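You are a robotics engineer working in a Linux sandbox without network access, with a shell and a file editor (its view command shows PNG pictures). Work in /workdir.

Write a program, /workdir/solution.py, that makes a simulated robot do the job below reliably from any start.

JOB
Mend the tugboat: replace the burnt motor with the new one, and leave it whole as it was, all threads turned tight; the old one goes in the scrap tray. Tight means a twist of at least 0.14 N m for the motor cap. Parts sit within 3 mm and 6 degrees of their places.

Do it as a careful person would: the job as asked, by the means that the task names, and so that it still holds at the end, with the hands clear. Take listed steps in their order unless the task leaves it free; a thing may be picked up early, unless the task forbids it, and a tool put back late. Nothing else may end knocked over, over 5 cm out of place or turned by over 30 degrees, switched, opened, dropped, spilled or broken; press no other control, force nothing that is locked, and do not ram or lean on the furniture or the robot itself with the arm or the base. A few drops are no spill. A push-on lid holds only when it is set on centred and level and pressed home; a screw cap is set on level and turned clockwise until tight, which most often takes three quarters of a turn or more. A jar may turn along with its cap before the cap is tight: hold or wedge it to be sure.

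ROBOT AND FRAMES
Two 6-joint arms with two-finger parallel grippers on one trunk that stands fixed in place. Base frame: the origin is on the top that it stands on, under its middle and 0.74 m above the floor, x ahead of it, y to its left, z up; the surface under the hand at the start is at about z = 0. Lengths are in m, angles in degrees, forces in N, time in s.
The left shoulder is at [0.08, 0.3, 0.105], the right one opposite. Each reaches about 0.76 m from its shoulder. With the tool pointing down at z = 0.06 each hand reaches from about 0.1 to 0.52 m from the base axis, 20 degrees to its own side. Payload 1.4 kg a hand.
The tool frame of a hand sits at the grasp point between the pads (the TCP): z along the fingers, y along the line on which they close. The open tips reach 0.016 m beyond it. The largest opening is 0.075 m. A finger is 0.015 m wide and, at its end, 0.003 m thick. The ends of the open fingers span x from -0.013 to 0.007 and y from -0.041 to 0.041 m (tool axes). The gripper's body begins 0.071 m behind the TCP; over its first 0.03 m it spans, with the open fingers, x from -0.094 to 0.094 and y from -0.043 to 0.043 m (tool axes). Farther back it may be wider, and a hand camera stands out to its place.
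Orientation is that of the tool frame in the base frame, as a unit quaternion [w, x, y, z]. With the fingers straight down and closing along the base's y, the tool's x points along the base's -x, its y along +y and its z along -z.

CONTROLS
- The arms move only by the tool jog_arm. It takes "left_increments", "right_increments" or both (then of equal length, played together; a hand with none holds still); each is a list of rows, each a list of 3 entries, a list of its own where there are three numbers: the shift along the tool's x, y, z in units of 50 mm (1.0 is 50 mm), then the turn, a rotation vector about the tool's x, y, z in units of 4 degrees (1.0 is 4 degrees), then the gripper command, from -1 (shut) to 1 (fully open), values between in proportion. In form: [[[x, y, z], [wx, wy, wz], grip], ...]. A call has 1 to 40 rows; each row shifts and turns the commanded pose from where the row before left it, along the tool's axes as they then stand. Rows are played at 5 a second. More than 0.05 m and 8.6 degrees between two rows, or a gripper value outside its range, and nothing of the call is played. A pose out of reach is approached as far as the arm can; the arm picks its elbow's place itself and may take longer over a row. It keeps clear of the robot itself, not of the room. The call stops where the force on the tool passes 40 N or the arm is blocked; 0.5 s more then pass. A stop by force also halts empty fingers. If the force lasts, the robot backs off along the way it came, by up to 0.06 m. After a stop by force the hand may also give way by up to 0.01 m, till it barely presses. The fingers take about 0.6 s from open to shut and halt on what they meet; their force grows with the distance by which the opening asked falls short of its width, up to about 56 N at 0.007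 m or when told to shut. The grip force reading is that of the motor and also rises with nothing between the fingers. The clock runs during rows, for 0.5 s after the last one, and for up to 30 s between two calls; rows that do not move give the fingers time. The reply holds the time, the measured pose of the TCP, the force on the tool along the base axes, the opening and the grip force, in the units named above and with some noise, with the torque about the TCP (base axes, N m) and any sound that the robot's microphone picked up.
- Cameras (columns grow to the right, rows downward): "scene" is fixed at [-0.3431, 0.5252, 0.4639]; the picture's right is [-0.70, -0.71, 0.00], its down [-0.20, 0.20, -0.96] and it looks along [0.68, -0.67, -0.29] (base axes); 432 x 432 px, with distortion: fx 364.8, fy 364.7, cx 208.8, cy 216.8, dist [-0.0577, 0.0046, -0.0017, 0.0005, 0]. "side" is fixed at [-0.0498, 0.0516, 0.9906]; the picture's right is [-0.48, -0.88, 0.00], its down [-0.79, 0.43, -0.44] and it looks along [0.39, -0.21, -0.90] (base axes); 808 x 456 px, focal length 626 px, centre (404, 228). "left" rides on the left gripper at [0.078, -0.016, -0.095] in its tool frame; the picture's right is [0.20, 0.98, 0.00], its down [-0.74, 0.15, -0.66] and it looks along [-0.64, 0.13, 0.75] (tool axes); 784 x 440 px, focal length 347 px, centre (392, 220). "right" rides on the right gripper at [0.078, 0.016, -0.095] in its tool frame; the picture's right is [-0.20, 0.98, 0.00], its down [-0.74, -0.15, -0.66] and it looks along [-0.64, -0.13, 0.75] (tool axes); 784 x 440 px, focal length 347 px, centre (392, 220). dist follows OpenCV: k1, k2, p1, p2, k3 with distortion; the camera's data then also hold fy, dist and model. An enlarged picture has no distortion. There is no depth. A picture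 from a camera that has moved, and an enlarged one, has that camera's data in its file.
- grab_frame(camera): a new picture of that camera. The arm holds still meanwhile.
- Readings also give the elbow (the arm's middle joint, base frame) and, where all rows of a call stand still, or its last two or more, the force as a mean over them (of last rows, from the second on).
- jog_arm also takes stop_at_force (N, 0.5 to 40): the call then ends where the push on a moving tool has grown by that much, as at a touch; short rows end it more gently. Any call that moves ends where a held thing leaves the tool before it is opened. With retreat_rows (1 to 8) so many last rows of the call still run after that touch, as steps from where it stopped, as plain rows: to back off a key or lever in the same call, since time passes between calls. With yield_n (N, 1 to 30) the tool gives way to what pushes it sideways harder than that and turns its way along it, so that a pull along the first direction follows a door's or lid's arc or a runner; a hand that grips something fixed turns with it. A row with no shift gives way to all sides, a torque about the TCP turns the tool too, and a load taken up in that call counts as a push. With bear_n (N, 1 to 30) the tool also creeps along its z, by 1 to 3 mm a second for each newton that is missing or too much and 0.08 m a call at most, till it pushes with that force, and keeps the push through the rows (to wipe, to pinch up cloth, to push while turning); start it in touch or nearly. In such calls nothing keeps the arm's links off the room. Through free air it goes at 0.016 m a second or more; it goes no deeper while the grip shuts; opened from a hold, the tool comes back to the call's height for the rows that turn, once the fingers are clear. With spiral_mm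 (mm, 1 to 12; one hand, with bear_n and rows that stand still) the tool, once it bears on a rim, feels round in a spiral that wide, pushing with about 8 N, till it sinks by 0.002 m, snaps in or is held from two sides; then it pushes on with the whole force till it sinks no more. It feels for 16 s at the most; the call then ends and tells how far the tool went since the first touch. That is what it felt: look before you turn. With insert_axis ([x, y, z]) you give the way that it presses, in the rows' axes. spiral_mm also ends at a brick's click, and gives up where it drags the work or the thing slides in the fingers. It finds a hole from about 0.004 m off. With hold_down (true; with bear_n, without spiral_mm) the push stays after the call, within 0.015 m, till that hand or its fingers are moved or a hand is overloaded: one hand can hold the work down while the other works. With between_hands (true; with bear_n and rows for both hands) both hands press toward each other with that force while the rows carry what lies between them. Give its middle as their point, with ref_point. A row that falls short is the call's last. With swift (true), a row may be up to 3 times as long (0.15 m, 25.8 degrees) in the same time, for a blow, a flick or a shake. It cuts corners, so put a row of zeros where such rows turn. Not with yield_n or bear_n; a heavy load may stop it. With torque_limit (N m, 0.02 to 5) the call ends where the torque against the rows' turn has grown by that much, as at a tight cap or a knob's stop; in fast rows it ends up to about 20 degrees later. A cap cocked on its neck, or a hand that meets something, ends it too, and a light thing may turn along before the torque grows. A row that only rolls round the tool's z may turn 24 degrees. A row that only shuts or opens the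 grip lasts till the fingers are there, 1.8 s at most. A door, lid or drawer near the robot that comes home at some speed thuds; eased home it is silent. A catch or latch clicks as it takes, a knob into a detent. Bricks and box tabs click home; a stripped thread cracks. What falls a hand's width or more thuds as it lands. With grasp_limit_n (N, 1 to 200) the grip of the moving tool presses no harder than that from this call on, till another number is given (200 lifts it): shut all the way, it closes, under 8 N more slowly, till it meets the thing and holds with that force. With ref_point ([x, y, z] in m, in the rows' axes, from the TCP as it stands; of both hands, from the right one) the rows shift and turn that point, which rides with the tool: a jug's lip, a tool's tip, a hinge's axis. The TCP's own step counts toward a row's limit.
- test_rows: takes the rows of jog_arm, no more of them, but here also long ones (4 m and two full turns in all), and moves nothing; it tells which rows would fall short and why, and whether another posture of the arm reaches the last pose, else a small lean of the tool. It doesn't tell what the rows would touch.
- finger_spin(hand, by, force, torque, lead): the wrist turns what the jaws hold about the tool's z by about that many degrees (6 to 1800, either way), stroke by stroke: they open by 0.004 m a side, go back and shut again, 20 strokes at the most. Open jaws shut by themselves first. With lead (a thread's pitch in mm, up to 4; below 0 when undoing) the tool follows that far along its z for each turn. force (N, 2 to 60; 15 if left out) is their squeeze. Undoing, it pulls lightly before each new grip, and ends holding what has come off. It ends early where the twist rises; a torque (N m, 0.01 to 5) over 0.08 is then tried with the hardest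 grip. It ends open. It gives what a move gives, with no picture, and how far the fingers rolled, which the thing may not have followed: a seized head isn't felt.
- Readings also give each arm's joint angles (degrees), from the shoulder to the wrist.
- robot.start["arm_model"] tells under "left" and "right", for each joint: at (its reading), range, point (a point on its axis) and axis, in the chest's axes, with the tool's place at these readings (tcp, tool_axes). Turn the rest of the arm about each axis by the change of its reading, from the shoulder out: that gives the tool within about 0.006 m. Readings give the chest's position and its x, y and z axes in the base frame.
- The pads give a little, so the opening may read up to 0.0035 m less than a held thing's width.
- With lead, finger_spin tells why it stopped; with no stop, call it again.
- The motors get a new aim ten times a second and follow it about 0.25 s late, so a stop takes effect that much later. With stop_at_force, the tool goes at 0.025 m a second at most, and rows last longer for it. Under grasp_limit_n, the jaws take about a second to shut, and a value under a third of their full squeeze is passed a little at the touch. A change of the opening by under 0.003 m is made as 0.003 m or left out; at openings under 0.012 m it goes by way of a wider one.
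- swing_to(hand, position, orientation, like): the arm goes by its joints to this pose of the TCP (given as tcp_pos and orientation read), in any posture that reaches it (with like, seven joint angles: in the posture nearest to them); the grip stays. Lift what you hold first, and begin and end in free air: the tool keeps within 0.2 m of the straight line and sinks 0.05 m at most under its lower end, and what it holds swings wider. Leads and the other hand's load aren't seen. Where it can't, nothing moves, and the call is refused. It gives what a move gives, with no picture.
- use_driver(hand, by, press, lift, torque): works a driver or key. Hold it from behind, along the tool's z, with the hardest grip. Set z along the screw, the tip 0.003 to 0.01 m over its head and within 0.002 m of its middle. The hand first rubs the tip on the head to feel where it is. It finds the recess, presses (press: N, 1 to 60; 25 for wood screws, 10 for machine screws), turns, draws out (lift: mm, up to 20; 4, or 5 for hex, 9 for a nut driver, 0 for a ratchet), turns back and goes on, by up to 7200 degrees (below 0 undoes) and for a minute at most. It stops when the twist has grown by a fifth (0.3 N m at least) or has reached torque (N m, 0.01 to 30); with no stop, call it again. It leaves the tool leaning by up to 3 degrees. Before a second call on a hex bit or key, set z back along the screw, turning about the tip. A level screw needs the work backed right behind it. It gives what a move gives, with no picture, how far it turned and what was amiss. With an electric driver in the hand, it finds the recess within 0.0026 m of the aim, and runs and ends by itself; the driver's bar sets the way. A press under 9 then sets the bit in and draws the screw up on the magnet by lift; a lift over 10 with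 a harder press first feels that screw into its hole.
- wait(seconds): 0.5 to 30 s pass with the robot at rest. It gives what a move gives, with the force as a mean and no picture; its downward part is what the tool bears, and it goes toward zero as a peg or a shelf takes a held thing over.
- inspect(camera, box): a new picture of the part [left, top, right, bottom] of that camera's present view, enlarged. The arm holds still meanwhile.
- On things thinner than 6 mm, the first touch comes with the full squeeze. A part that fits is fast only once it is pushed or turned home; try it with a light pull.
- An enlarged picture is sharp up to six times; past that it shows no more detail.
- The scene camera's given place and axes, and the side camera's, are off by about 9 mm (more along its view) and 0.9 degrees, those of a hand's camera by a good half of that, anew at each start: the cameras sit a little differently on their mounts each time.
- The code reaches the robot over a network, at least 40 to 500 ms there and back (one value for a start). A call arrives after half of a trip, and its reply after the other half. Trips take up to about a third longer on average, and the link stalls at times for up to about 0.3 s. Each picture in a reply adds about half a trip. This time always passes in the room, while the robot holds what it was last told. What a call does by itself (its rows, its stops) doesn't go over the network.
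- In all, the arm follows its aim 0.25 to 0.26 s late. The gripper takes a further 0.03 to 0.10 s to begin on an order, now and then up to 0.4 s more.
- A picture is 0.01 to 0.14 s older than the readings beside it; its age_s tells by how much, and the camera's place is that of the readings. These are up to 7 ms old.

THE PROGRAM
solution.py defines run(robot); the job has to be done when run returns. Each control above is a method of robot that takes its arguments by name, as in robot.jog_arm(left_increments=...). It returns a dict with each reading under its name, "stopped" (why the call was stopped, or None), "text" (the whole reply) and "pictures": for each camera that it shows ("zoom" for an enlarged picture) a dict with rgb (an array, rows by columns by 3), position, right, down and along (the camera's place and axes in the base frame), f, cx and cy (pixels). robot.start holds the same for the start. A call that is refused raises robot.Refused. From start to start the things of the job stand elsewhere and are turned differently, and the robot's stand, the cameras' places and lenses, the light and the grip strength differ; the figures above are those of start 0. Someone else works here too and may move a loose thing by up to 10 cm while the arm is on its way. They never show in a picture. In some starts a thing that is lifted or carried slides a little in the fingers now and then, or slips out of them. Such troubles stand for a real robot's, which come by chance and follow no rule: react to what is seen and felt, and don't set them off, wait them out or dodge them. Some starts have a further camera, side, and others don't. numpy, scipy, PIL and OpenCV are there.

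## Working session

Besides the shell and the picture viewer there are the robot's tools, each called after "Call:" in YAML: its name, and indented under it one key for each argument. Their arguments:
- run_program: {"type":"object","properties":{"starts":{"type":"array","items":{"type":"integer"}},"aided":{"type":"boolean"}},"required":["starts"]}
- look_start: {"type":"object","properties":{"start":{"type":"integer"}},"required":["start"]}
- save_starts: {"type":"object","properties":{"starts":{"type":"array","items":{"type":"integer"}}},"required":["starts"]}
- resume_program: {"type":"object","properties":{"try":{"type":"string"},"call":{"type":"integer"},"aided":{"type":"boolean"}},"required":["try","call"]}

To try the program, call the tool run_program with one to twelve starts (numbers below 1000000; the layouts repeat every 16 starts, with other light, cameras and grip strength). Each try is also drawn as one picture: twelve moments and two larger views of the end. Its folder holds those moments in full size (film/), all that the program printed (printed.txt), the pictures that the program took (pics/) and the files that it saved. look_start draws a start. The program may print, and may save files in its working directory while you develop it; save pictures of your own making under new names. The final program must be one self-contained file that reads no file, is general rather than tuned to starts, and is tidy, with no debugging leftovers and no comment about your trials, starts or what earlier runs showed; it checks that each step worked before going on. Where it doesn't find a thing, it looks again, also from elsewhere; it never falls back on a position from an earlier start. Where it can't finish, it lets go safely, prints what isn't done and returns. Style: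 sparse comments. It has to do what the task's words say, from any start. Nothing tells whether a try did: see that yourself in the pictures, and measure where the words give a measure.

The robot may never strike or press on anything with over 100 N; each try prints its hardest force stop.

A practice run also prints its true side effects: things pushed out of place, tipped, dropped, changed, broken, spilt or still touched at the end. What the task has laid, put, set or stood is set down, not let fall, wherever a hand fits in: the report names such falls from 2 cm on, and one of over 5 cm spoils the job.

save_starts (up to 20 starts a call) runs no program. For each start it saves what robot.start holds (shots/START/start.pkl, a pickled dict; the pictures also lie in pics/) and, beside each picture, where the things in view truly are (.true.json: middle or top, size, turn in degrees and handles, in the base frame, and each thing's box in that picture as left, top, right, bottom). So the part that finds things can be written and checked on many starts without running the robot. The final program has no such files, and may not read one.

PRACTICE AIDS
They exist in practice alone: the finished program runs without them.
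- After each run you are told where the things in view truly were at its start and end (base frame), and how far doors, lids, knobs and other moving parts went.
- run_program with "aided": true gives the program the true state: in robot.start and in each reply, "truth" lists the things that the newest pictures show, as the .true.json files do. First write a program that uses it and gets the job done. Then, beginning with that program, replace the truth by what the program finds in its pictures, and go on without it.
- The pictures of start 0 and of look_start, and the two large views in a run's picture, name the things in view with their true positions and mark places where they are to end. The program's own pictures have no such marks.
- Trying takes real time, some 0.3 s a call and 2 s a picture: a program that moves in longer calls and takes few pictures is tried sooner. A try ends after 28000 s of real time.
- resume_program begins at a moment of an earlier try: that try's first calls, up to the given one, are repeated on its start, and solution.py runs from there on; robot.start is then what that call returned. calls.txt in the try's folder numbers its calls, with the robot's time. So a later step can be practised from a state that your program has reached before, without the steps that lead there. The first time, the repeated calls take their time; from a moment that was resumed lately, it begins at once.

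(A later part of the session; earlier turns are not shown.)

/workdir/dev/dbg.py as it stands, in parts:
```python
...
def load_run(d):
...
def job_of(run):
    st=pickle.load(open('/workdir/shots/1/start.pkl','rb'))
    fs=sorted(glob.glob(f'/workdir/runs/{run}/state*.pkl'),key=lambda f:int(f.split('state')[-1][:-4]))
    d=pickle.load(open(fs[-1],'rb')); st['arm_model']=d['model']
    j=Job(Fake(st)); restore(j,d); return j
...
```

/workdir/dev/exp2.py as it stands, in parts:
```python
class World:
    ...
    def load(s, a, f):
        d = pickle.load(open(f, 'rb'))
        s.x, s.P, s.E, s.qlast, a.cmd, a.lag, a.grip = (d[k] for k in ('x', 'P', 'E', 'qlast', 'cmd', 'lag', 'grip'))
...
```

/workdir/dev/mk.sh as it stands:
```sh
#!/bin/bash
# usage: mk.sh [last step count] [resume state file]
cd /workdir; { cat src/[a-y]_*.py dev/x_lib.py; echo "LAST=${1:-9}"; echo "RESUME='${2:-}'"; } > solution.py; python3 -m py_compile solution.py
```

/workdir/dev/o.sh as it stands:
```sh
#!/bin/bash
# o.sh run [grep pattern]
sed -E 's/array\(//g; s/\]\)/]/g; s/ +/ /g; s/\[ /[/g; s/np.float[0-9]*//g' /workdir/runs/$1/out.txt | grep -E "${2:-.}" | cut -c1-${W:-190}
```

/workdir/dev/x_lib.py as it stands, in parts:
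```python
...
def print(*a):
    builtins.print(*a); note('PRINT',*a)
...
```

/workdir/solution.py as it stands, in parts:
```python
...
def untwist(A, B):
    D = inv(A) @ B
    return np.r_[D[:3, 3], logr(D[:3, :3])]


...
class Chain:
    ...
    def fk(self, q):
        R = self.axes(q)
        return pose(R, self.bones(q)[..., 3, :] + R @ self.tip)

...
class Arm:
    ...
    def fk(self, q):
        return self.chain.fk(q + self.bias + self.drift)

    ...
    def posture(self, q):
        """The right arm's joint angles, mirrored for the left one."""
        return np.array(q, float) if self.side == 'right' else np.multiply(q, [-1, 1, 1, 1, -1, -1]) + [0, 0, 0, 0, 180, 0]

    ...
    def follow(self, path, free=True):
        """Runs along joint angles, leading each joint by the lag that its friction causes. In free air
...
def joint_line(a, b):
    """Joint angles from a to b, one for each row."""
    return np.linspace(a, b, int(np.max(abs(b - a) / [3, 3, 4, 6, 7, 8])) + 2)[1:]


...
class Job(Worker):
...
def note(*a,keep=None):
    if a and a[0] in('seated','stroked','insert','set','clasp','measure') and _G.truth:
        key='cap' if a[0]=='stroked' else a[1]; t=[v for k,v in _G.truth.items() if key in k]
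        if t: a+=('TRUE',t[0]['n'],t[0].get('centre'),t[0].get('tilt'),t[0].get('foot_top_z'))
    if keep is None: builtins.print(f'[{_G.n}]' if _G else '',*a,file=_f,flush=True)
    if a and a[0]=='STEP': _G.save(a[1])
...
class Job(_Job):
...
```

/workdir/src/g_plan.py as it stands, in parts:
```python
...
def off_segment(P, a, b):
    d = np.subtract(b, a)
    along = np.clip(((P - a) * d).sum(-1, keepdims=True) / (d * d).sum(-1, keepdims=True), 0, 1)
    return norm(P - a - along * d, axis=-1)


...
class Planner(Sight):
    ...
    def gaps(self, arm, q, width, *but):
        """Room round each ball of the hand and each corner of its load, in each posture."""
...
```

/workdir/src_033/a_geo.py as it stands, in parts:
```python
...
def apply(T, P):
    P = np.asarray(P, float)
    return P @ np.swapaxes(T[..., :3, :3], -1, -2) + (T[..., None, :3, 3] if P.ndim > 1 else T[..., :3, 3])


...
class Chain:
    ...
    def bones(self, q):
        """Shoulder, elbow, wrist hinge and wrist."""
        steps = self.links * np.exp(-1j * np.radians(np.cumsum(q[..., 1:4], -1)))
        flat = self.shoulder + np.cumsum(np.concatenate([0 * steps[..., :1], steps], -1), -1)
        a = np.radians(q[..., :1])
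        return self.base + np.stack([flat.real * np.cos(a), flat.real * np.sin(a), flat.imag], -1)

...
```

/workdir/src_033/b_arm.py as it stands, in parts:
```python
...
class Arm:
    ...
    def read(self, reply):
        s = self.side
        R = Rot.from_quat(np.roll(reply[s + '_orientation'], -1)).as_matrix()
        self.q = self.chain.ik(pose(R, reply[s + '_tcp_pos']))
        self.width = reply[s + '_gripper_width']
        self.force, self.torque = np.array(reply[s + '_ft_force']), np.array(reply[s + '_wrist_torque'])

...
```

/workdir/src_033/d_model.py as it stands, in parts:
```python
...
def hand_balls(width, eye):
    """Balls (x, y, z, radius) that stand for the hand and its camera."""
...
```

```bash
cd /workdir; cat > /tmp/v.py <<'E'
import sys; exec(open('/workdir/dev/dbg.py').read())
for run in ('034_start48','034_start52'):
  j=job_of(run); log,pics=load_run(run)
  for l,_,p in pics[::len(pics)//14]:
    if l['state']: print(l['n'],['%.0e'%abs(t[1][:3,:3]@t[1][:3,:3].T-np.eye(3)).max() if t[1] is not None else None for t in l['state']['things']])
E
python3 /tmp/v.py;  W=150 dev/o.sh 034_start52 | awk -F'[][]' '$2>=150' | sed 's/TRUE [0-9]* //' | sed -n '/STEP put the new/,$p' | grep -v '^.[0-9]*. search\|try ' | head -70
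```

```text
1 [None, None, None, None, None, None]
49 ['4e-15', '3e-14', '2e-14', '7e-15', '2e-16', '3e-14']
116 ['4e-15', '1e-13', '1e-13', '5e-15', '2e-16', '1e-13']
180 ['2e-11', '2e-11', '2e-11', '2e-11', '2e-11', '3e-13']
228 ['1e-07', '2e-06', '2e-06', '2e-06', '2e-06', '2e-14']
266 ['1e-07', '5e-06', '5e-06', '5e-06', '5e-06', '7e-14']
304 ['1e-07', '9e-06', '9e-06', '9e-06', '9e-06', '1e-13']
342 ['1e-07', '1e-05', '1e-05', '1e-05', '1e-05', '2e-13']
380 ['1e-07', '2e-05', '2e-05', '2e-05', '2e-05', '2e-13']
418 ['1e-07', '2e-05', '2e-05', '2e-05', '2e-05', '2e-13']
464 ['1e-05', '3e-05', '3e-05', '3e-05', '3e-05', '3e-15']
501 ['1e-05', '3e-04', '3e-04', '3e-04', '3e-04', '4e-14']
546 ['8e-03', '1e-01', '1e-01', '7e-04', '1e-01', '3e-05']
619 ['8e-03', '3e-01', '3e-01', '1e-16', '3e-01', '3e-05']
694 ['5e-01', '7e-01', '9e-16', '2e-02', '7e-01', '3e-05']
1 [None, None, None, None, None, None]
27 ['9e-16', '9e-15', '3e-15', '2e-16', '2e-16', '8e-15']
58 ['4e-15', '4e-14', '2e-14', '2e-14', '2e-16', '4e-14']
92 ['4e-15', '1e-13', '8e-14', '1e-17', '2e-16', '1e-13']
133 ['4e-15', '2e-13', '1e-13', '1e-17', '2e-16', '2e-13']
170 ['4e-15', '2e-13', '2e-13', '2e-16', '2e-16', '2e-13']
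195 ['1e-14', '4e-13', '4e-13', '2e-13', '2e-13', '4e-13']
224 ['1e-13', '1e-12', '1e-12', '9e-13', '2e-12', None]
255 ['2e-09', '2e-09', '2e-09', '2e-09', '2e-09', '3e-16']
285 ['5e-07', '2e-06', '2e-06', '2e-06', '2e-06', None]
324 ['6e-01', '6e-01', '6e-01', '6e-01', '6e-01', '4e-16']
347 ['1e+00', '1e+00', '1e+00', '1e+00', '1e+00', None]
367 ['1e+00', '1e+00', '1e+00', '1e+00', '1e+00', None]
387 ['1e+00', '1e+00', '1e+00', '1e+00', '1e+00', None]
407 ['1e+00', '1e+00', '1e+00', '1e+00', '1e+00', None]
[206] STEP put the new motor in
[206] real 397 cpu 34
[206] choose new motor right 5 0 1.3 0.5 1
[209] unseen new motor 0.24 52
[209] PRINT Trying again: the new motor is not where it was.
[210] look [0.16 0.2 0. ] right 0.33 [38. -24. 93. 72. 44. 100.]
[212] see boat 0.61 59 [-3.8 4.9 6.1 13.2 8.6 0.6]
[215] look [0.27 -0.01 -0. ] right 0.16 [26. -26. 114. 63. 57. 109.]
[217] see boat 0.88 338 [0.5 1.3 -0.3 -3.6 1.2 -5.6]
[220] look [0.34 -0.19 -0. ] right 0.1 [-2. -22. 114. 67. 66. 95.]
[222] see boat 0.89 56 [0.3 -1.2 -1.5 -5.2 0.1 -1.4]
[225] look [0.34 0.17 -0. ] right 0.23 [48. 3. 71. 68. 71. 110.]
[227] see boat 0.93 306 [-2.9 3.5 2.5 5.2 9.4 -5. ]
[230] look [0.46 -0.01 -0. ] right 0.18 [11. 6. 72. 75. 58. 113.]
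[232] see boat 0.96 459 [2.4 0. -1.7 -2.1 -5. -1.4]
[233] see new motor 0.77 127 [0.4 -1. 0.3 -10.8 -7.1 -0.4]
[233] choose new motor right 2 1 1.1 0.4 1
[235] miss [0.14 0.07 1.9 0.49 -0.99 0.91]
[236] see new motor 0.62 166 [-1.9 4.5 6.4 18.2 22.5 -2.7]
[237] robot: right hand out of reach, approached as far as the arm can: row 4 (row 4: the arm would meet the robot's body; short by 0.016 m and 2.0 de
[238] see new motor 0.61 154 [-1.2 1.5 0.3 2.4 2.9 0.2]
[238] steer new motor [-6.59 8.19 3.56] 1.5
[239] robot: right hand out of reach, approached as far as the arm can: row 4 (row 4: the arm would meet the robot's body; short by 0.009 m and 1.0 de
[240] see new motor 0.6 152 [-1.5 -1.4 0.3 -1.8 1.4 1. ]
[240] steer new motor [-2.94 2.63 3.37] 0.8
[241] robot: right hand out of reach, approached as far as the arm can: row 4 (row 4: the arm would meet the robot's body; short by 0.008 m and 1.0 de
[242] see new motor 0.61 153 [-0.1 1.4 0.6 3.6 -1.3 0. ]
[242] steer new motor [3.5 1.3 3.3] 0.7
[243] robot: right hand out of reach, approached as far as the arm can: row 4 (row 4: the arm would meet the robot's body; short by 0.01 m and 1.0 deg
[244] see new motor 0.62 157 [-0.2 -0.3 -0.2 -0.9 3.8 -0.6]
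[244] steer new motor [1.24 -2.59 0.34] 0.8
[245] robot: right hand out of reach, approached as far as the arm can: row 3 (row 3: the arm would meet the robot's body; short by 0.014 m and 1.0 de
[246] see new motor 0.62 156 [0.7 0.4 0.2 2.5 -1.8 -0.6]
[246] steer new motor [1.1 -0.12 0.21] 0.2
[247] robot: right hand out of reach, approached as far as the arm can: row 1 (row 1: the arm would meet the robot's body; short by 0.012 m and 1.0 de
[247] miss [-0.18 0.67 3.81 -4.43 -0.12 -0.3 ]
[247] PRINT Trying again: something is in the way.
[248] miss [0. -0.63 2.46 -2.52 -0. 0. ]
[248] choose new motor right 2 1 1.1 0.4 1
[251] see new motor 0.61 155 [0.2 0.5 0.8 4.6 -3.4 -0.3]
[252] robot: right hand out of reach, approached as far as the arm can: row 3 (row 3: the arm would meet the robot's body; short by 0.006 m and 1.0 de
[253] see new motor 0.65 164 [-0. -0.7 0.3 -3.4 1.5 -0.2]
[253] steer new motor [1.24 -1.02 1.9 ] 0.3
[254] robot: right hand out of reach, approached as far as the arm can: row 2 (row 2: the arm would meet the robot's body; short by 0.006 m and 0.0 de
[254] miss [-0.03 0.25 2.71 -2.43 -0.15 0.22]
[255] see new motor 0.65 161 [1.6 0.5 0.5 2.3 -0.6 -0.9]
[255] steer new motor [1.13 -2.52 -14. ] 0.4
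[256] robot: right hand out of reach, approached as far as the arm can: row 3 (row 3: the arm would meet the robot's body; short by 0.022 m and 2.0 de
[257] see new motor 0.62 156 [0.1 0.2 1.1 2.3 -0.8 -0.3]
[257] steer new motor [-3.03 -1.06 -3.7 ] 0.5
[258] robot: right hand out of reach, approached as far as the arm can: row 3 (row 3: the arm would meet the robot's body; short by 0.014 m and 1.0 de
[258] miss [0.3 1.46 0.17 0.3 1.62 0.78]
[259] see new motor 0.61 155 [-2.1 0.9 -0.2 3.3 1.9 0.1]
[259] steer new motor [0.56 -3.39 -12.04] 2.1
[260] robot: right hand out of reach, approached as far as the arm can: row 1 (row 1: the arm would meet the robot's body; short by 0.009 m and 3.0 de
[260] miss [0.52 1.55 0.07 0.25 1.58 1.03]
[261] see new motor 0.65 163 [0. -0.1 -0.1 -0.2 -0.6 -1.2]
[261] steer new motor [0.61 -3.27 -11.96] 2.2
[262] robot: right hand out of reach, approached as far as the arm can: row 1 (row 1: the arm would meet the robot's body; short by 0.009 m and 3.0 de
[262] miss [0.54 1.59 0.01 0.34 1.68 1.23]
[263] see new motor 0.63 156 [0. -0. 0. -0.6 -0.5 -0.9]
[263] steer new motor [0.64 -3.16 -11.85] 2.2
[264] clasp new motor 0.0 0.0247 [0.152, 0.18, 0.012] 90 [-0.003, 0.027]
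[266] miss [-0. 0.05 -1.81 1.33 0. 0. ]
[266] PRINT Trying again: the fingers missed the new motor.
[267] choose new motor right 2 1 1.1 0.4 1
[270] unseen new motor 0.28 62
[270] PRINT Trying again: the new motor is not where it was.
[271] look [0.11 0.17 0. ] right 0.34 [49. -2. 98. 66. 45. 67.]
[273] unseen boat 0.7 14
```

```bash
cd /workdir; grep -c "robot's body" runs/03[34]*/out.txt; cat > /tmp/v.py <<'E'
import sys; exec(open('/workdir/dev/dbg.py').read())
for run in ('034_start52','034_start56','034_start53'):
  j=job_of(run); log,pics=load_run(run); k=0
  for l in log:
    t=l['r'].get('text','')
    if "robot's body" in t:
        s='left' if 'left_increments' in l['kw'] else 'right'
        k+=1
        if k%4==1: print(run,l['n'],s,l['r'][s+'_joint angles'],l['r'][s+'_tcp_pos'],l['r'][s+'_elbow'], [x for x in t.split('\n') if 'body' in x][0][50:260])
a=j.arms[0]; print(a.chain.base,a.chain.shoulder,a.chain.links,a.chain.tip,a.chain.lo,a.chain.hi)
E
python3 /tmp/v.py; for r in 034_start56 034_start58; do echo $r;  W=200 dev/o.sh $r 'robot:|PRINT|STEP|insert|seated|choose|unseen|target' | sed 's/TRUE [0-9]* //' | cut -c1-170; done
```

```text
runs/033_start32/out.txt:0
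runs/033_start35/out.txt:0
runs/033_start38/out.txt:0
runs/033_start39/out.txt:0
runs/034_start48/out.txt:0
runs/034_start49/out.txt:0
runs/034_start52/out.txt:27
runs/034_start53/out.txt:0
runs/034_start56/out.txt:2
runs/034_start58/out.txt:0
runs/034_start61/out.txt:0
034_start52 237 right [89.1, 35.2, 0.0, 71.2, 53.1, 114.5, 58.9] [0.1022, 0.1869, 0.0756] [0.0631, -0.1281, 0.321] arm can: row 4 (row 4: the arm would meet the robot's body; short by 0.016 m and 2.0 degrees)
034_start52 245 right [90.0, 35.3, 0.0, 70.4, 52.5, 114.3, 60.0] [0.0936, 0.1935, 0.0798] [0.06, -0.127, 0.3209] arm can: row 3 (row 3: the arm would meet the robot's body; short by 0.014 m and 1.0 degrees)
034_start52 256 right [89.1, 35.4, 0.0, 74.2, 47.9, 113.7, 58.6] [0.1002, 0.1944, 0.0629] [0.063, -0.1269, 0.32] arm can: row 3 (row 3: the arm would meet the robot's body; short by 0.022 m and 2.0 degrees)
034_start52 295 right [93.1, 37.8, 0.0, 74.8, 50.0, 133.7, 77.1] [0.1176, 0.1924, 0.0582] [0.0501, -0.1179, 0.3139] arm can: row 3 (row 3: the arm would meet the robot's body; short by 0.009 m and 1.0 degrees)
034_start52 303 right [94.0, 37.1, 0.0, 74.2, 51.0, 134.3, 78.1] [0.1113, 0.1932, 0.0671] [0.0481, -0.121, 0.3159] arm can: row 1 (row 1: the arm would meet the robot's body; short by 0.011 m and 2.0 degrees)
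034_start52 312 right [93.0, 38.0, 0.0, 75.1, 50.5, 132.2, 76.9] [0.1148, 0.1891, 0.0527] [0.05, -0.1178, 0.3129] arm can: row 3 (row 3: the arm would meet the robot's body; short by 0.01 m and 1.0 degrees)
034_start52 320 right [94.1, 37.3, 0.0, 74.9, 49.4, 134.2, 77.7] [0.1094, 0.1961, 0.0634] [0.0471, -0.1211, 0.315] arm can: row 1 (row 1: the arm would meet the robot's body; short by 0.024 m and 2.0 degrees)
034_start56 172 right [69.6, 3.6, 0.0, 118.9, 52.6, 70.9, 100.1] [0.0758, 0.0159, 0.0719] [0.073, -0.2661, 0.369] arm can: row 4 (row 4: the arm would meet the robot's body; short by 0.003 m and 1.0 degrees)
[ 0.06 -0.3   0.  ] (0.020000990056186677+0.1052j) [ 0.  +0.26j -0.06+0.24j  0.  +0.07j] [0.04 0.   0.17] [-148.  -88.    2.  -88.    2. -118.] [173. 118. 175.  88. 178. 118.]
034_start56
[0] STEP find the boat, the tray and the new motor
[13] STEP take the cabin off
[13] choose cabin left 0 0 0.8 0.4 24
[28] robot: heard: pop
[29] target cabin 0.6 [117.6 98.48 0. ]
[37] STEP unscrew the cap
[129] STEP set the cap aside
[129] target cap 1.0 [271.22 243.33 0. ]
[131] unseen boat 0.0 0
[137] STEP put the burnt motor in the tray
[137] choose burnt motor left 2 1 1.1 0.7 1
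[159] target burnt motor 0.7 [169.16 -150.23 4.97]
[167] STEP put the new motor in
[167] choose new motor right 22 4 2.4 1.5 1
[172] robot: right hand out of reach, approached as far as the arm can: row 4 (row 4: the arm would meet the robot's body; short by 0.003 m and 1.0 degrees)
[178] robot: right hand out of reach, approached as far as the arm can: row 1 (row 1: the arm would meet the robot's body; short by 0.007 m and 1.0 degrees)
[178] PRINT Trying again: something is in the way.
[179] choose new motor right 22 4 2.0 1.1 1
[191] target new motor 1.1 [235.55 37.89 45.37]
[209] insert new motor [0. 0.] [-0.65 -0.59] 10.0 [0.2 0.3 3.2] [0.247, 0.04, 0.073] 0 [0.056, 0.091]
[216] seated new motor [-0.08 -0.46 -1.21 1.11 1.51 -2.99] [0.247, 0.04, 0.063] 0 [0.046, 0.081]
[216] STEP set the cap on
[216] choose cap left 18 1 1.5 1.0 1
[227] target cap 0.8 [237.34 39.35 55.98]
[251] insert cap [0. 0.] [-0.57 -0.64] 6.7 [-0.4 -0.8 4.5] [0.247, 0.04, 0.077] 0 [0.062, 0.091]
[258] seated cap [-0.13 0.82 7.25 -28.08 -4.83 -5.34] [0.247, 0.04, 0.077] 0 [0.062, 0.091]
[258] STEP turn the cap tight
[368] seated cap 0.9521679881450279 [0.247, 0.04, 0.071] 0 [0.056, 0.085]
[368] STEP put the cabin back
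[368] choose cabin left 0 1 0.9 0.4 1
[378] target cabin 0.7 [237.2 39.39 43.99]
[390] insert cabin [0. 0.] [-1.1 0.78] 4.7 [-0.4 0.3 6.8] [0.248, 0.042, 0.085] 0 [0.049, 0.121]
[393] insert cabin [0.55 -0.39] [-1.14 0.59] 4.8 [-0.9 -0.5 7.6] [0.248, 0.042, 0.085] 0 [0.049, 0.121]
[396] insert cabin [1.12 -0.68] [-0.86 0.23] 4.5 [0.8 -1.5 7.5] [0.247, 0.042, 0.085] 0 [0.049, 0.121]
[399] insert cabin [1.55 -0.8 ] [1.06 -0.31] 0.8 [-1.3 -0.9 5. ] [0.247, 0.04, 0.081] 0 [0.045, 0.117]
[406] robot: heard: snap
[411] seated cabin [0.63 -0.28 -0.85 -8.89 1.8 2.48] [0.247, 0.04, 0.08] 0 [0.044, 0.116]
[411] PRINT The tugboat is mended.
034_start58
[0] STEP find the boat, the tray and the new motor
[31] STEP take the cabin off
[31] choose cabin left 0 0 0.8 0.6 72
[46] robot: heard: pop
[47] target cabin 0.6 [227.55 -12.84 0. ]
[55] STEP unscrew the cap
[135] STEP set the cap aside
[135] target cap 1.2 [195.93 130.29 0. ]
[143] STEP put the burnt motor in the tray
[143] choose burnt motor left 4 1 1.1 0.7 1
[156] target burnt motor 0.6 [278.71 -147.79 4.69]
[164] STEP put the new motor in
[164] choose new motor left 12 14 2.8 1.7 1
[174] target new motor 1.6 [348.14 39.39 45.39]
[186] insert new motor [0. 0.] [0.71 0.88] 13.4 [-4.6 1.5 6.9] [0.349, 0.039, 0.077] 1 [0.059, 0.094]
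[189] insert new motor [-0.36 -0.44] [0.96 0.86] 13.3 [-4. 1.8 5.3] [0.349, 0.039, 0.076] 1 [0.059, 0.094]
[192] insert new motor [-0.83 -0.87] [-0.08 -0.28] 11.9 [-3.5 -1.2 6.3] [0.348, 0.04, 0.075] 1 [0.057, 0.093]
[198] insert new motor [-0.79 -0.73] [-1.65 -8.83] 13.8 [-1.7 -1.4 4.8] [0.345, 0.04, 0.076] 18 [0.055, 0.097]
[201] insert new motor [0.03 3.68] [-0.94 -0.18] 1.9 [-3.5 -0.8 5.3] [0.347, 0.04, 0.066] 1 [0.048, 0.084]
[205] robot: stops so far: 1, the hardest at 40 N | stopped in row 3 (left hand): the force on the tool passed its limit at 40 N (the readings are from after the stop); t
[205] PRINT Trying again: the arm was stopped on its way.
[206] target new motor inf [348.17 39.58 45.39]
[206] target new motor 1.4 [294.29 214.82 12. ]
[208] unseen boat 0.0 0
[214] choose new motor left 12 14 3.3 2.2 1
[228] target new motor 1.8 [348.03 39.47 45.39]
[252] insert new motor [0. 0.] [2. 0.89] 12.5 [-1. 0.7 6. ] [0.347, 0.039, 0.076] 6 [0.057, 0.095]
[255] insert new motor [-1. -0.45] [0.86 3.47] 13.8 [-0.7 0. 4.6] [0.35, 0.038, 0.077] 2 [0.059, 0.095]
[258] insert new motor [-1.43 -2.18] [-0.76 -0.28] 9.1 [-0.2 -0.2 4. ] [0.347, 0.041, 0.072] 1 [0.054, 0.09]
[265] seated new motor [0.47 -0.1 0.12 0.46 0.42 0.4 ] [0.347, 0.04, 0.063] 0 [0.046, 0.081]
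[265] STEP set the cap on
[265] choose cap left 16 0 1.3 0.8 1
[268] unseen cap 0.01 2
[268] PRINT Trying again: the cap is not where it was.
[287] unseen boat 1.0 33
[293] choose cap left 3 0 2.1 1.5 1
[305] target cap 1.0 [348.41 39.17 55.98]
[323] insert cap [0. 0.] [0.2 0.54] 7.3 [-1.1 -1.2 4.2] [0.347, 0.04, 0.078] 1 [0.063, 0.093]
[330] seated cap [-0.69 -0.58 6.87 -9.51 4.65 0.56] [0.347, 0.04, 0.077] 0 [0.062, 0.091]
[330] STEP turn the cap tight
[431] seated cap 0.47296744177222766 [0.347, 0.04, 0.071] 0 [0.056, 0.085]
[431] STEP put the cabin back
[431] choose cabin left 0 0 0.9 0.3 1
[441] target cabin 0.8 [348.68 39.71 43.97]
[459] insert cabin [0. 0.] [0.33 -0.35] 1.0 [0.3 -0.9 4.6] [0.347, 0.04, 0.081] 0 [0.045, 0.117]
[466] robot: heard: snap | stops so far: 1, the hardest at 40 N
[471] seated cabin [0.75 -0.3 -0.88 -6.84 3.34 4.23] [0.347, 0.04, 0.08] 0 [0.044, 0.116]
[471] PRINT The tugboat is mended.
```

```bash
cd /workdir; grep -l spiral runs/*/solution.py | head; for r in $(grep -l spiral_mm runs/*/solution.py | head -3); do d=$(dirname $r); echo $d; cat $d/out.txt 2>/dev/null | cut -c1-260 | tail -22; done
```

```text
runs/020_start1/solution.py
runs/020_start1
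look 0.88 371 innov [-1.3  1.2 -0.7] tool in boat [-3.9 -4.6 89.1] z axis [ 35.4  -26.92]
motor in boat [-0.27  0.76 61.15] [0.51 0.07]
23  r t 545.4 p [291.6 -97.8  84.4] F [ 0.  -7.3  8.1] M [-0.07  0.03  0.03] w 0.0228 35.3 the right tool went since the first touch: [-0.0001, 0.0002, 0.0002]
 0.03]
right_gripper_width: 0.0228
right_grip_force: 35.3
right_joint angles: [71.6, 24.5, 0.0, 112.2, 65.6, 143.3, -58.1]
right_elbow: [0.1009, -0.177, 0.3451]
right joints allow a turn about the tool's z of: [190.0, -50.0]
the right tool went since the first touch: [-0.0001, 0.0002, 0.0002]
chest position: [0.0, -0.0, 0.1052]
chest axes: [[1.0, 0.0, 0.0001], [0.0, 1.0, 0.0], [-0.0001, 0.0, 1.0]]
look 0.88 315 innov [ 2.5 -3.1  3.2] tool in boat [-10.3  -0.4  86.5] z axis [ 40.35 -27.76]
motor in boat [-5.17  8.5  59.79] [-3.03 -6.96]
locate 0.91 134 [  0.5    0.14   0.11   5.4  -21.28   0.  ]
motor in boat [-5.36  8.01 59.83] [-2.56 -5.8 ]
truth [('new motor', [0.303, -0.104, 0.078], 88.0, 7, [0.059, 0.097])]
26  r t 548.0 p [291.7 -97.6  84.5] F [-2.2 -6.7  9.5] M [0.08 0.09 0.03] w 0.0228 35.4 
27  r t 549.8 p [291.3 -94.5  80.1] F [ 0.4 -6.6  7.5] M [-0.06  0.02  0.03] w 0.0399 0.3 
motor in boat [-8.91  7.54 55.33] [-1.46 -5.53]
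truth [('new motor', [0.305, -0.105, 0.077], 88.0, 0, [0.06, 0.095])]
saved state at call 28
```

```bash
cd /workdir; W=150 dev/o.sh 034_start48 | awk -F'[][]' '$2>=207 && $2<=258' | sed 's/TRUE [0-9]* //' | cut -c1-120;  cat > /tmp/v.py <<'E'
import sys; exec(open('/workdir/dev/dbg.py').read())
run='034_start48'; j=job_of(run); log,pics=load_run(run)
for l,_,p in pics:
    if 207<l['n']<280 and l['name']=='grab_frame':
        a=l['state']['arms'][1]; print(l['n'],a['q'],a['aim']-a['q'],a['lag'])
E
python3 /tmp/v.py
```

```text
[207] measure new motor 0.61 129 [1.1 0.1 0.4 -8.1 35.6 9.3] [0.29, 0.046, 0.04] 89 [0.026, 0.054]
[207] target new motor 1.7 [292.43 -156.39 45.38]
[209] see boat 0.71 292 [3.8 6.7 2.4 -3.3 4.7 4.8]
[210] measure new motor 0.71 155 [0.1 -0. -0.3 -2.5 -33.5 2.9] [0.288, -0.152, 0.091] 3 [0.073, 0.11]
[212] see boat 0.74 327 [0.5 -0.5 0.5 -2.5 -0.5 -2.3]
[213] measure new motor 0.77 171 [0.8 -0.3 -1. -0.7 3.4 3.9] [0.298, -0.161, 0.093] 2 [0.075, 0.111]
[213] steer new motor [-1.04 0.93 -4.24] 0.7
[215] see boat 0.73 335 [-0.1 0.5 -0.1 -1. -0.9 0.9]
[216] measure new motor 0.76 168 [-0. -0. 0. -0.6 0.4 -0.5] [0.298, -0.158, 0.087] 1 [0.069, 0.105]
[216] steer new motor [-0.27 -2.77 2.12] 0.3
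[218] see boat 0.73 330 [0.1 -0.9 0.2 0.2 1.6 -2.5]
[219] measure new motor 0.8 172 [-0.8 0.2 1. -2.3 -4. -2.8] [0.298, -0.16, 0.091] 1 [0.074, 0.109]
[219] steer new motor [-1.04 0.83 -2.53] 0.3
[221] see boat 0.7 326 [-0.2 0.7 0.1 -0.4 -1.3 1.7]
[222] measure new motor 0.76 166 [-0. 0. 0. -1.3 -0.8 -1.6] [0.296, -0.161, 0.091] 1 [0.073, 0.108]
[222] steer new motor [0.3 1.91 -1.79] 0.4
[224] see boat 0.7 322 [0.1 0.4 0. 1.3 -0.8 -0.5]
[225] measure new motor 0.76 169 [0.8 -0.3 -1.1 -0.1 4.3 1.8] [0.296, -0.16, 0.088] 1 [0.07, 0.106]
[225] steer new motor [1.9 -0.26 0.85] 0.3
[227] see boat 0.63 262 [0.7 -0.1 0.3 0.8 0.1 -1.5]
[228] measure new motor 0.69 137 [1.2 -0.4 -1.6 1.8 2.7 1.2] [0.297, -0.16, 0.078] 1 [0.06, 0.095]
[228] steer new motor [1.48 -2.36 2.22] 0.5
[230] see boat 0.66 287 [-0.6 0.5 0.1 -0.4 0.6 1.4]
[231] measure new motor 0.72 149 [-0.3 0.1 0.4 -1.1 -3.1 4.4] [0.3, -0.164, 0.081] 1 [0.063, 0.099]
[231] steer new motor [-1.35 1.83 -1.18] 0.3
[233] see boat 0.66 267 [0.4 0.2 0.3 -1. -1.4 -0. ]
[234] measure new motor 0.93 179 [-0.5 0.1 0.6 2. -0.5 -1.4] [0.299, -0.161, 0.077] 1 [0.059, 0.094]
[234] steer new motor [-0.85 -0.37 3.04] 0.4
[236] see boat 0.67 291 [-0.4 0.1 0.1 -0.5 1.5 1.6]
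[237] measure new motor 0.94 135 [-0.5 0.2 0.6 0.2 -0.5 -1.6] [0.297, -0.16, 0.074] 0 [0.056, 0.092]
[237] steer new motor [0.63 -0.93 5.64] 0.6
[239] see boat 0.67 282 [0.6 -0.7 0.2 0.2 -1.5 -1.9]
[240] measure new motor 0.67 133 [1.2 -0.4 -1.6 2.4 3.9 -0.9] [0.297, -0.16, 0.078] 0 [0.06, 0.095]
[240] steer new motor [2.07 -2.59 2.24] 0.7
[242] see boat 0.63 260 [-0.7 0.8 -0.4 0.9 2.3 0.3]
[243] measure new motor 0.48 97 [2.1 -0.7 -2. 6. 74.1 -6.4] [0.3, -0.164, 0.079] 2 [0.061, 0.097]
[243] insert new motor [0. 0.] [2.5 1.68] 15.7 [-0.6 -1.4 4.3] [0.3, -0.164, 0.079] 2 [0.061, 0.097]
[245] see boat 0.65 271 [-0.2 0.1 0.2 -1. -0.7 1.4]
[246] measure new motor 0.89 168 [-0.9 0.3 1.1 -0.5 -2.1 1.4] [0.3, -0.164, 0.077] 2 [0.059, 0.095]
[246] insert new motor [-1.25 -0.84] [2.95 2.7 ] 13.7 [0.7 -2.9 3.4] [0.3, -0.164, 0.077] 2 [0.059, 0.095]
[248] see boat 0.65 268 [0.1 -0.1 -0.2 -0.9 -0.3 -0.2]
[249] measure new motor 0.88 148 [-0.1 -0. 0.1 -0. 1.3 1.6] [0.298, -0.163, 0.077] 2 [0.059, 0.095]
[249] insert new motor [-2.72 -2.19] [2.35 0.9 ] 13.7 [-0.7 -3.6 3.6] [0.298, -0.163, 0.077] 2 [0.059, 0.095]
[251] see boat 0.64 263 [-0. 0.1 0.2 0.5 1.1 -0.4]
[252] measure new motor 0.92 141 [-0.3 0.1 0.4 0.2 -2.5 -1.6] [0.299, -0.163, 0.077] 3 [0.059, 0.095]
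[252] insert new motor [-3.9 -2.64] [2.43 1.36] 13.6 [0. -4.3 4.5] [0.299, -0.163, 0.077] 3 [0.059, 0.095]
[254] see boat 0.67 276 [0.2 0.1 -0.1 -0.6 0.3 0.5]
[255] measure new motor 0.9 130 [-0.3 0. 0. 1.1 28.5 -2.8] [0.297, -0.161, 0.076] 0 [0.058, 0.093]
[255] insert new motor [-5.11 -3.32] [0.14 -0.19] 12.5 [-0.5 -2.1 5.6] [0.297, -0.161, 0.076] 0 [0.058, 0.093]
[257] see boat 0.71 297 [0.1 0.3 0.4 0.2 -1.1 2.3]
[258] measure new motor 0.87 121 [-0. 0. 0. 0.2 -3.2 -0.3] [0.297, -0.159, 0.073] 2 [0.055, 0.091]
[258] insert new motor [-5.18 -3.23] [-1.09 -0.59] 10.3 [1.2 -3.8 2.2] [0.297, -0.159, 0.073] 2 [0.055, 0.091]
209 [-65.02  12.13 114.33  -9.92  85.54  -0.87] [ 0.05  0.06 -0.17 -0.18  0.09  0.02] [0.53 0.88 1.01 1.52 1.06 0.92]
212 [-64.09  14.92 109.64  -7.17  86.72  -0.55] [-0.03  0.02  0.17  0.01 -0.11 -0.11] [0.51 0.88 1.01 1.52 1.   0.92]
215 [-63.9   14.93 110.72  -7.65  86.62  -1.02] [-0.07  0.08 -0.17  0.15  0.03 -0.02] [0.51 0.88 1.01 1.52 1.   0.92]
218 [-64.    14.93 109.68  -6.7   87.04  -0.89] [ 0.01  0.08  0.11 -0.17 -0.08 -0.06] [0.51 0.88 1.01 1.52 1.   0.92]
221 [-64.23  15.04 109.77  -6.94  86.65  -1.  ] [ 0.05 -0.02  0.09  0.04  0.1   0.05] [0.51 0.88 1.01 1.52 1.   0.92]
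224 [-64.2   15.04 110.23  -7.28  86.7   -1.07] [ 0.08 -0.03 -0.07  0.15  0.13  0.1 ] [0.51 0.88 1.01 1.52 1.   0.92]
227 [-63.91  16.14 111.19  -9.14  87.25  -0.7 ] [ 0.   -0.07  0.04 -0.09 -0.04 -0.03] [0.51 0.88 1.01 1.52 1.   0.92]
230 [-63.75  16.53 110.25  -9.05  87.33  -0.74] [-0.07 -0.07  0.17 -0.14 -0.1  -0.02] [0.51 0.88 1.01 1.52 1.   0.92]
233 [-63.69  16.57 110.72  -8.98  87.2   -1.12] [-0.04 -0.11  0.01 -0.03 -0.01  0.03] [0.51 0.88 1.01 1.52 1.   0.92]
236 [-64.03  16.5  111.23  -9.1   86.65  -0.97] [ 0.06 -0.12 -0.14  0.01  0.14 -0.02] [0.51 0.88 1.01 1.52 1.   0.92]
239 [-63.89  16.06 111.09  -8.8   87.29  -1.08] [-0.01 -0.01 -0.05 -0.04 -0.13  0.02] [0.51 0.88 1.01 1.52 1.   0.92]
242 [-63.89  16.75 111.06 -10.74  86.85  -0.66] [ 0.41  1.08  1.57 -1.59  0.95  0.63] [0.51 0.88 1.01 1.52 1.   0.92]
245 [-63.83  16.68 111.97 -11.91  86.95  -0.51] [ 0.38  0.91  1.02 -0.45  0.82  0.58] [0.51 0.88 1.01 1.52 1.   0.92]
248 [-63.96  16.47 112.18 -11.77  86.93  -0.82] [ 0.4   0.51  1.55 -0.59  0.73  0.65] [0.51 0.88 1.01 1.52 1.   0.92]
251 [-63.94  16.24 112.92 -12.78  86.84  -1.  ] [0.46 0.43 1.31 0.17 0.93 0.74] [0.51 0.88 1.01 1.52 1.   0.92]
254 [-63.97  16.19 112.89 -12.24  86.88  -0.9 ] [ 0.43  0.26  1.45 -0.08  0.84  0.77] [0.51 0.88 1.01 1.52 1.   0.92]
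257 [-63.97  15.7  115.23 -15.4   86.87  -0.75] [ 0.34  0.21  1.24 -0.08  0.61  0.78] [0.51 0.88 1.01 1.52 1.   0.92]
260 [-64.27  15.84 115.99 -16.77  86.48  -1.36] [-0.45  1.51  1.68 -1.23 -1.17 -0.53] [0.51 0.88 1.01 1.52 1.   0.92]
263 [-64.28  15.43 114.66 -14.28  86.37  -0.81] [ 0.3   0.8   1.29 -0.82  0.82  0.69] [0.51 0.88 1.01 1.52 1.   0.92]
266 [-63.79  15.41 114.5  -13.99  86.91  -0.55] [ 0.21  1.36  0.77 -1.03  0.38  0.56] [0.51 0.88 1.01 1.52 1.   0.92]
269 [-64.27  15.44 114.55 -14.05  86.12  -0.85] [ 0.53  1.38  0.57 -0.78  0.96  0.81] [0.51 0.88 1.01 1.52 1.   0.92]
272 [-64.04  15.43 114.54 -14.03  86.33  -0.74] [ 0.48  1.38  0.63 -0.86  0.97  0.75] [0.51 0.88 1.01 1.52 1.   0.92]
275 [-64.26  15.53 113.86 -13.39  86.1   -0.9 ] [ 0.56  1.72  0.7  -1.32  1.13  0.86] [0.51 0.88 1.01 1.52 1.   0.92]
278 [-64.21  15.71 113.9  -14.08  86.03  -0.87] [ 0.33  1.12  1.29 -0.88  1.06  0.76] [0.51 0.88 1.01 1.52 1.   0.92]
```

```bash
cd /workdir; cat > dev/e30.py <<'E'

def steps(s):
    def probe():
        arm=s.arms[0]; other=s.arms[1]
        other.follow(joint_line(other.q, other.posture(s.PARK)))
        arm.follow(joint_line(arm.q, arm.posture(s.PARK)))
        arm.follow(joint_line(arm.q, np.array([45,-10,95,80,90,0.])))
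        rng=np.random.default_rng(1); out=[]; t0=time.time()
        while len(out)<1500 and time.time()-t0<500:
            q=rng.uniform([55,-30,40,20,40,-110],[105,50,135,85,140,110])
            T=arm.chain.fk(q); p=T[:3,3]
            if p[2]<0.02 or p[2]>0.2 or T[2,2]>-0.55 or (np.hypot(*p[:2])>0.16 and q[0]<76) or np.hypot(*p[:2])<0.055: continue
            via=q.copy(); via[0]=max(45,q[0]-25)
            rows=[]; at=arm.chain.fk(arm.aim)
            for x in (via,q):
                D=untwist(at,arm.chain.fk(x)); at=arm.chain.fk(x)
                rows.append([(D[:3]/0.05).tolist(),(np.degrees(D[3:])/4).tolist(),0.1])
            try: r=_G.robot.test_rows(right_increments=rows)
            except Exception as e: note('refused',str(e)[:200]); continue
            out.append((q,r['text']))
            if len(out)<8: note(q,r['text'][:500])
        pickle.dump(out,open('probe.pkl','wb'))
    return [('probe',probe)]
Job.steps=steps
E
dev/mk.sh; cat dev/e30.py >> solution.py
```

```text
(no output)
```

Call:
run_program:
  starts: [3]

```text
start 3: the program ran to its end; ended at 14 s after 4 calls; force stops 0; side effects: none; picture: runs/035_start3/film.png
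truly, at the start (base frame, m): new motor middle [0.328, 0.027, 0.018], turned -168.0 degrees; boat cabin middle [0.397, 0.09, 0.08], turned -90.0 degrees; scrap tray top [0.327, -0.095, 0.004], turned -90.0 degrees; motor stand middle [0.277, 0.25, 0.006], turned -90.0 degrees; drive link middle [0.424, 0.482, 0.017], turned -90.0 degrees; push pin middle [0.457, 0.481, 0.017], turned -90.0 degrees; drive motor middle [0.344, 0.48, 0.008], turned -94.0 degrees; drive cover middle [0.267, 0.44, 0.006], turned -87.0 degrees; scrap tray middle [0.327, -0.095, 0.011], turned -90.0 degrees; link stand middle [0.437, 0.508, 0.009], turned -90.0 degrees; drive link middle [0.424, 0.536, 0.017], turned -90.0 degrees; push pin middle [0.457, 0.535, 0.017], turned -90.0 degrees; leaflet middle [0.599, 0.0, 0.133], turned -92.0 degrees; leaflet middle [0.631, 0.68, 0.133], turned -90.0 degrees
truly, at the end (base frame, m): new motor middle [0.328, 0.027, 0.018], turned -168.0 degrees; boat cabin middle [0.397, 0.09, 0.08], turned -90.0 degrees; scrap tray top [0.327, -0.095, 0.004], turned -90.0 degrees; scrap tray middle [0.327, -0.095, 0.011], turned -90.0 degrees; motor stand middle [0.277, 0.25, 0.006], turned -90.0 degrees; drive cover middle [0.267, 0.44, 0.006], turned -87.0 degrees; drive motor middle [0.344, 0.48, 0.008], turned -94.0 degrees; drive cover middle [0.267, 0.53, 0.006], turned -94.0 degrees; drive link middle [0.424, 0.482, 0.017], turned -90.0 degrees; push pin middle [0.457, 0.481, 0.017], turned -90.0 degrees; link stand middle [0.437, 0.508, 0.009], turned -90.0 degrees; drive link middle [0.424, 0.536, 0.017], turned -90.0 degrees; push pin middle [0.457, 0.535, 0.017], turned -90.0 degrees; leaflet middle [0.599, 0.0, 0.133], turned -92.0 degrees
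Traceback (most recent call last):
  File "solution.py", line 1491, in run
    try: _run(g)
         ~~~~^^^
  File "solution.py", line 1427, in run
    left[0][1]()
    ~~~~~~~~~~^^
  File "solution.py", line 1516, in probe
    if len(out)<8: note(q,r['text'][:500])
                   ~~~~^^^^^^^^^^^^^^^^^^^
  File "solution.py", line 1442, in note
    if a and a[0] in('seated','stroked','insert','set','clasp','measure') and _G.truth:
             ^^^^^^^^^^^^^^^^^^^^^^^^^^^^^^^^^^^^^^^^^^^^^^^^^^^^^^^^^^^^
ValueError: The truth value of an array with more than one element is ambiguous. Use a.any() or a.all()
```

```bash
cd /workdir; sed -i "s/note(q,r/note('q',q,r/" dev/e30.py; dev/mk.sh; cat dev/e30.py >> solution.py
```

```text
(no output)
```

Call:
run_program:
  starts: [3]

```text
start 3: the program ran to its end; ended at 165 s after 1503 calls; force stops 0; side effects: none; picture: runs/036_start3/film.png
truly, at the start (base frame, m): new motor middle [0.328, 0.027, 0.018], turned -168.0 degrees; boat cabin middle [0.397, 0.09, 0.08], turned -90.0 degrees; scrap tray top [0.327, -0.095, 0.004], turned -90.0 degrees; motor stand middle [0.277, 0.25, 0.006], turned -90.0 degrees; drive link middle [0.424, 0.482, 0.017], turned -90.0 degrees; push pin middle [0.457, 0.481, 0.017], turned -90.0 degrees; drive motor middle [0.344, 0.48, 0.008], turned -94.0 degrees; drive cover middle [0.267, 0.44, 0.006], turned -87.0 degrees; scrap tray middle [0.327, -0.095, 0.011], turned -90.0 degrees; link stand middle [0.437, 0.508, 0.009], turned -90.0 degrees; drive link middle [0.424, 0.536, 0.017], turned -90.0 degrees; push pin middle [0.457, 0.535, 0.017], turned -90.0 degrees; leaflet middle [0.599, 0.0, 0.133], turned -92.0 degrees; leaflet middle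 [0.631, 0.68, 0.133], turned -90.0 degrees
truly, at the end (base frame, m): new motor middle [0.328, 0.027, 0.018], turned -168.0 degrees; boat cabin middle [0.397, 0.09, 0.08], turned -90.0 degrees; scrap tray top [0.327, -0.095, 0.004], turned -90.0 degrees; scrap tray middle [0.327, -0.095, 0.011], turned -90.0 degrees; motor stand middle [0.277, 0.25, 0.006], turned -90.0 degrees; drive cover middle [0.267, 0.44, 0.006], turned -87.0 degrees; drive motor middle [0.344, 0.48, 0.008], turned -94.0 degrees; drive cover middle [0.267, 0.53, 0.006], turned -94.0 degrees; drive link middle [0.424, 0.482, 0.017], turned -90.0 degrees; push pin middle [0.457, 0.481, 0.017], turned -90.0 degrees; link stand middle [0.437, 0.508, 0.009], turned -90.0 degrees; drive link middle [0.424, 0.536, 0.017], turned -90.0 degrees; push pin middle [0.457, 0.535, 0.017], turned -90.0 degrees; leaflet middle [0.599, 0.0, 0.133], turned -92.0 degrees
The tugboat is mended.
```

```bash
cd /workdir; head -c 2500 runs/036_start3/out.txt; python3 - <<'E'
import pickle,re,collections
o=pickle.load(open('/workdir/runs/036_start3/probe.pkl','rb'))
print(len(o)); print(collections.Counter(re.sub(r'[-0-9.]+','#',t)[:200] for q,t in o).most_common(8))
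E
```

```text
[0] STEP probe
[0] real 0 cpu 1
[3] q [ 80.59  46.04  53.7   81.66  71.18 -16.87] every row is in reach
[3] q [103.08  27.98  91.42  38.    56.07 103.38] every row is in reach
[3] q [ 84.65  -9.19 119.79  53.12  91.09  55.67] right hand would fall short: row 2 (row 2: the arm would meet the robot's body; short by 0.005 m and 1.0 degrees; no clear posture reaches the last pose from here; it does with the tool turned by [4.0, 14.0, 4.0] degrees about the base axes)
[3] q [ 65.76  21.15 116.48  82.64  55.05  -3.91] every row is in reach
[3] q [ 80.3   32.81  68.03  69.97  92.56 -77.21] every row is in reach
[3] q [86.26 25.49 89.54 40.08 79.56 97.01] every row is in reach
[3] q [104.95  -9.03 120.66  59.37 120.6   28.67] right hand would fall short: row 2 (row 2: the arm would meet the robot's body; short by 0.01 m and 2.0 degrees; no clear posture reaches the last pose from here; it does with the tool turned by [-7.0, 13.0, 0.0] degrees about the base axes)
[3] PRINT The tugboat is mended.
[3] real 203 cpu 5
1500
[('every row is in reach', 919), ("right hand would fall short: row # (row #: the arm would meet the robot's body; short by # m and # degrees; no clear posture reaches the last pose from here; it does with the tool turned by [#, #, #] ", 203), ("right hand would fall short: row # (row #: the arm would meet the robot's body; short by # m and # degrees; no clear posture reaches the last pose from here)", 112), ('right hand would fall short: row # (row #: the arm would meet the other arm; short by # m and # degrees; no clear posture reaches the last pose from here; it does with the tool turned by [#, #, #] deg', 55), ("right hand would fall short: row #, # (row #: the arm would meet the robot's body; short by # m and # degrees; no clear posture reaches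 the last pose from here)", 40), ('right hand would fall short: row # (row #: the arm would meet the other arm; short by # m and # degrees; no clear posture reaches the last pose from here)', 35), ("right hand would fall short: row # (row #: the arm would meet the robot's body; short by # m and # degrees; another posture of the arm reaches the last pose)", 23), ("right hand would fall short: row #, # (row #: the arm would meet the robot's body; short by # m and # degrees; no clear posture reaches the last pose from here; it does with the tool turned by [#, #, ", 22)]
```

```bash
cd /workdir; cat > /tmp/v.py <<'E'
import sys,re; exec(open('/workdir/dev/dbg.py').read())
j=job_of('036_start3'); o=pickle.load(open('runs/036_start3/probe.pkl','rb')); a=j.arms[0]
Q=np.array([q for q,t in o]); body=np.array(["robot's body" in t for q,t in o]); oth=np.array(["other arm" in t for q,t in o]); free=np.array(['every row' in t for q,t in o])
short=np.array([float((re.findall(r'short by ([0-9.]+) m',t) or [0])[-1]) for q,t in o])
print(body.sum(),oth.sum(),free.sum())
B=a.chain.bones(Q); T=a.chain.fk(Q)
balls=hand_balls(0.042,a.eye); H=apply(T,balls[:,:3])
def seg(A,Bb,n=12): return A[:,None]+np.linspace(0,1,n)[None,:,None]*(Bb-A)[:,None]
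up,fo,wr=seg(B[:,0],B[:,1]),seg(B[:,1],B[:,2]),seg(B[:,2],B[:,3],4)
from scipy.optimize import differential_evolution
m=body|free
def margin(x):
    cx,z1,rh,ru,rf,rw,cx2=x
    d=lambda P: off_segment(P,np.array([cx,0,0]),np.array([cx2,0,z1]))
    return np.min([(d(H)-balls[:,3]).min(1)-rh,d(up).min(1)-ru,d(fo).min(1)-rf,d(wr).min(1)-rw],0)
def loss(x):
    g=margin(x)[m]; return np.mean(np.minimum(np.log1p(np.exp(np.where(body[m],g,-g)/0.003)),4))
r=differential_evolution(loss,[(-0.1,0.05),(0.05,0.6),(0.0,0.12),(0.03,0.15),(0.03,0.15),(0.03,0.15),(-0.15,0.05)],maxiter=25,popsize=8,seed=0,polish=False)
print(r.x*1e3,r.fun); g=margin(r.x)
print('body g pct',np.percentile(g[body],[50,80,90,95,99,100])*1e3,'free',np.percentile(g[free],[0,1,5,10,20])*1e3)
j.things=[]; j.fixtures=[]; j.busy=None
g0=j.gaps(a,Q-a.bias,0.042).min(1)
print('old body',np.percentile(g0[body],[50,80,90,95,99,100])*1e3,'free',np.percentile(g0[free],[0,1,5,10,20])*1e3,'other',np.percentile(g0[oth],[50,90,100])*1e3)
E
time python3 /tmp/v.py
```

```text
403 140 919
[ 45.91 225.35  24.6   83.6  109.95  38.63 -63.22] 0.3257705691220349
body g pct [-18.43   0.21  11.92  24.25  53.52  72.22] free [-41.24 -22.96  -3.05   5.12  16.59]
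old body [-31.22 -11.52  -1.34   5.24  22.47  29.18] free [-50.67 -32.63 -22.36 -13.41  -3.74] other [-25.87   5.82  38.58]
real	0m18.647s
user	0m15.835s
sys	0m2.921s
```

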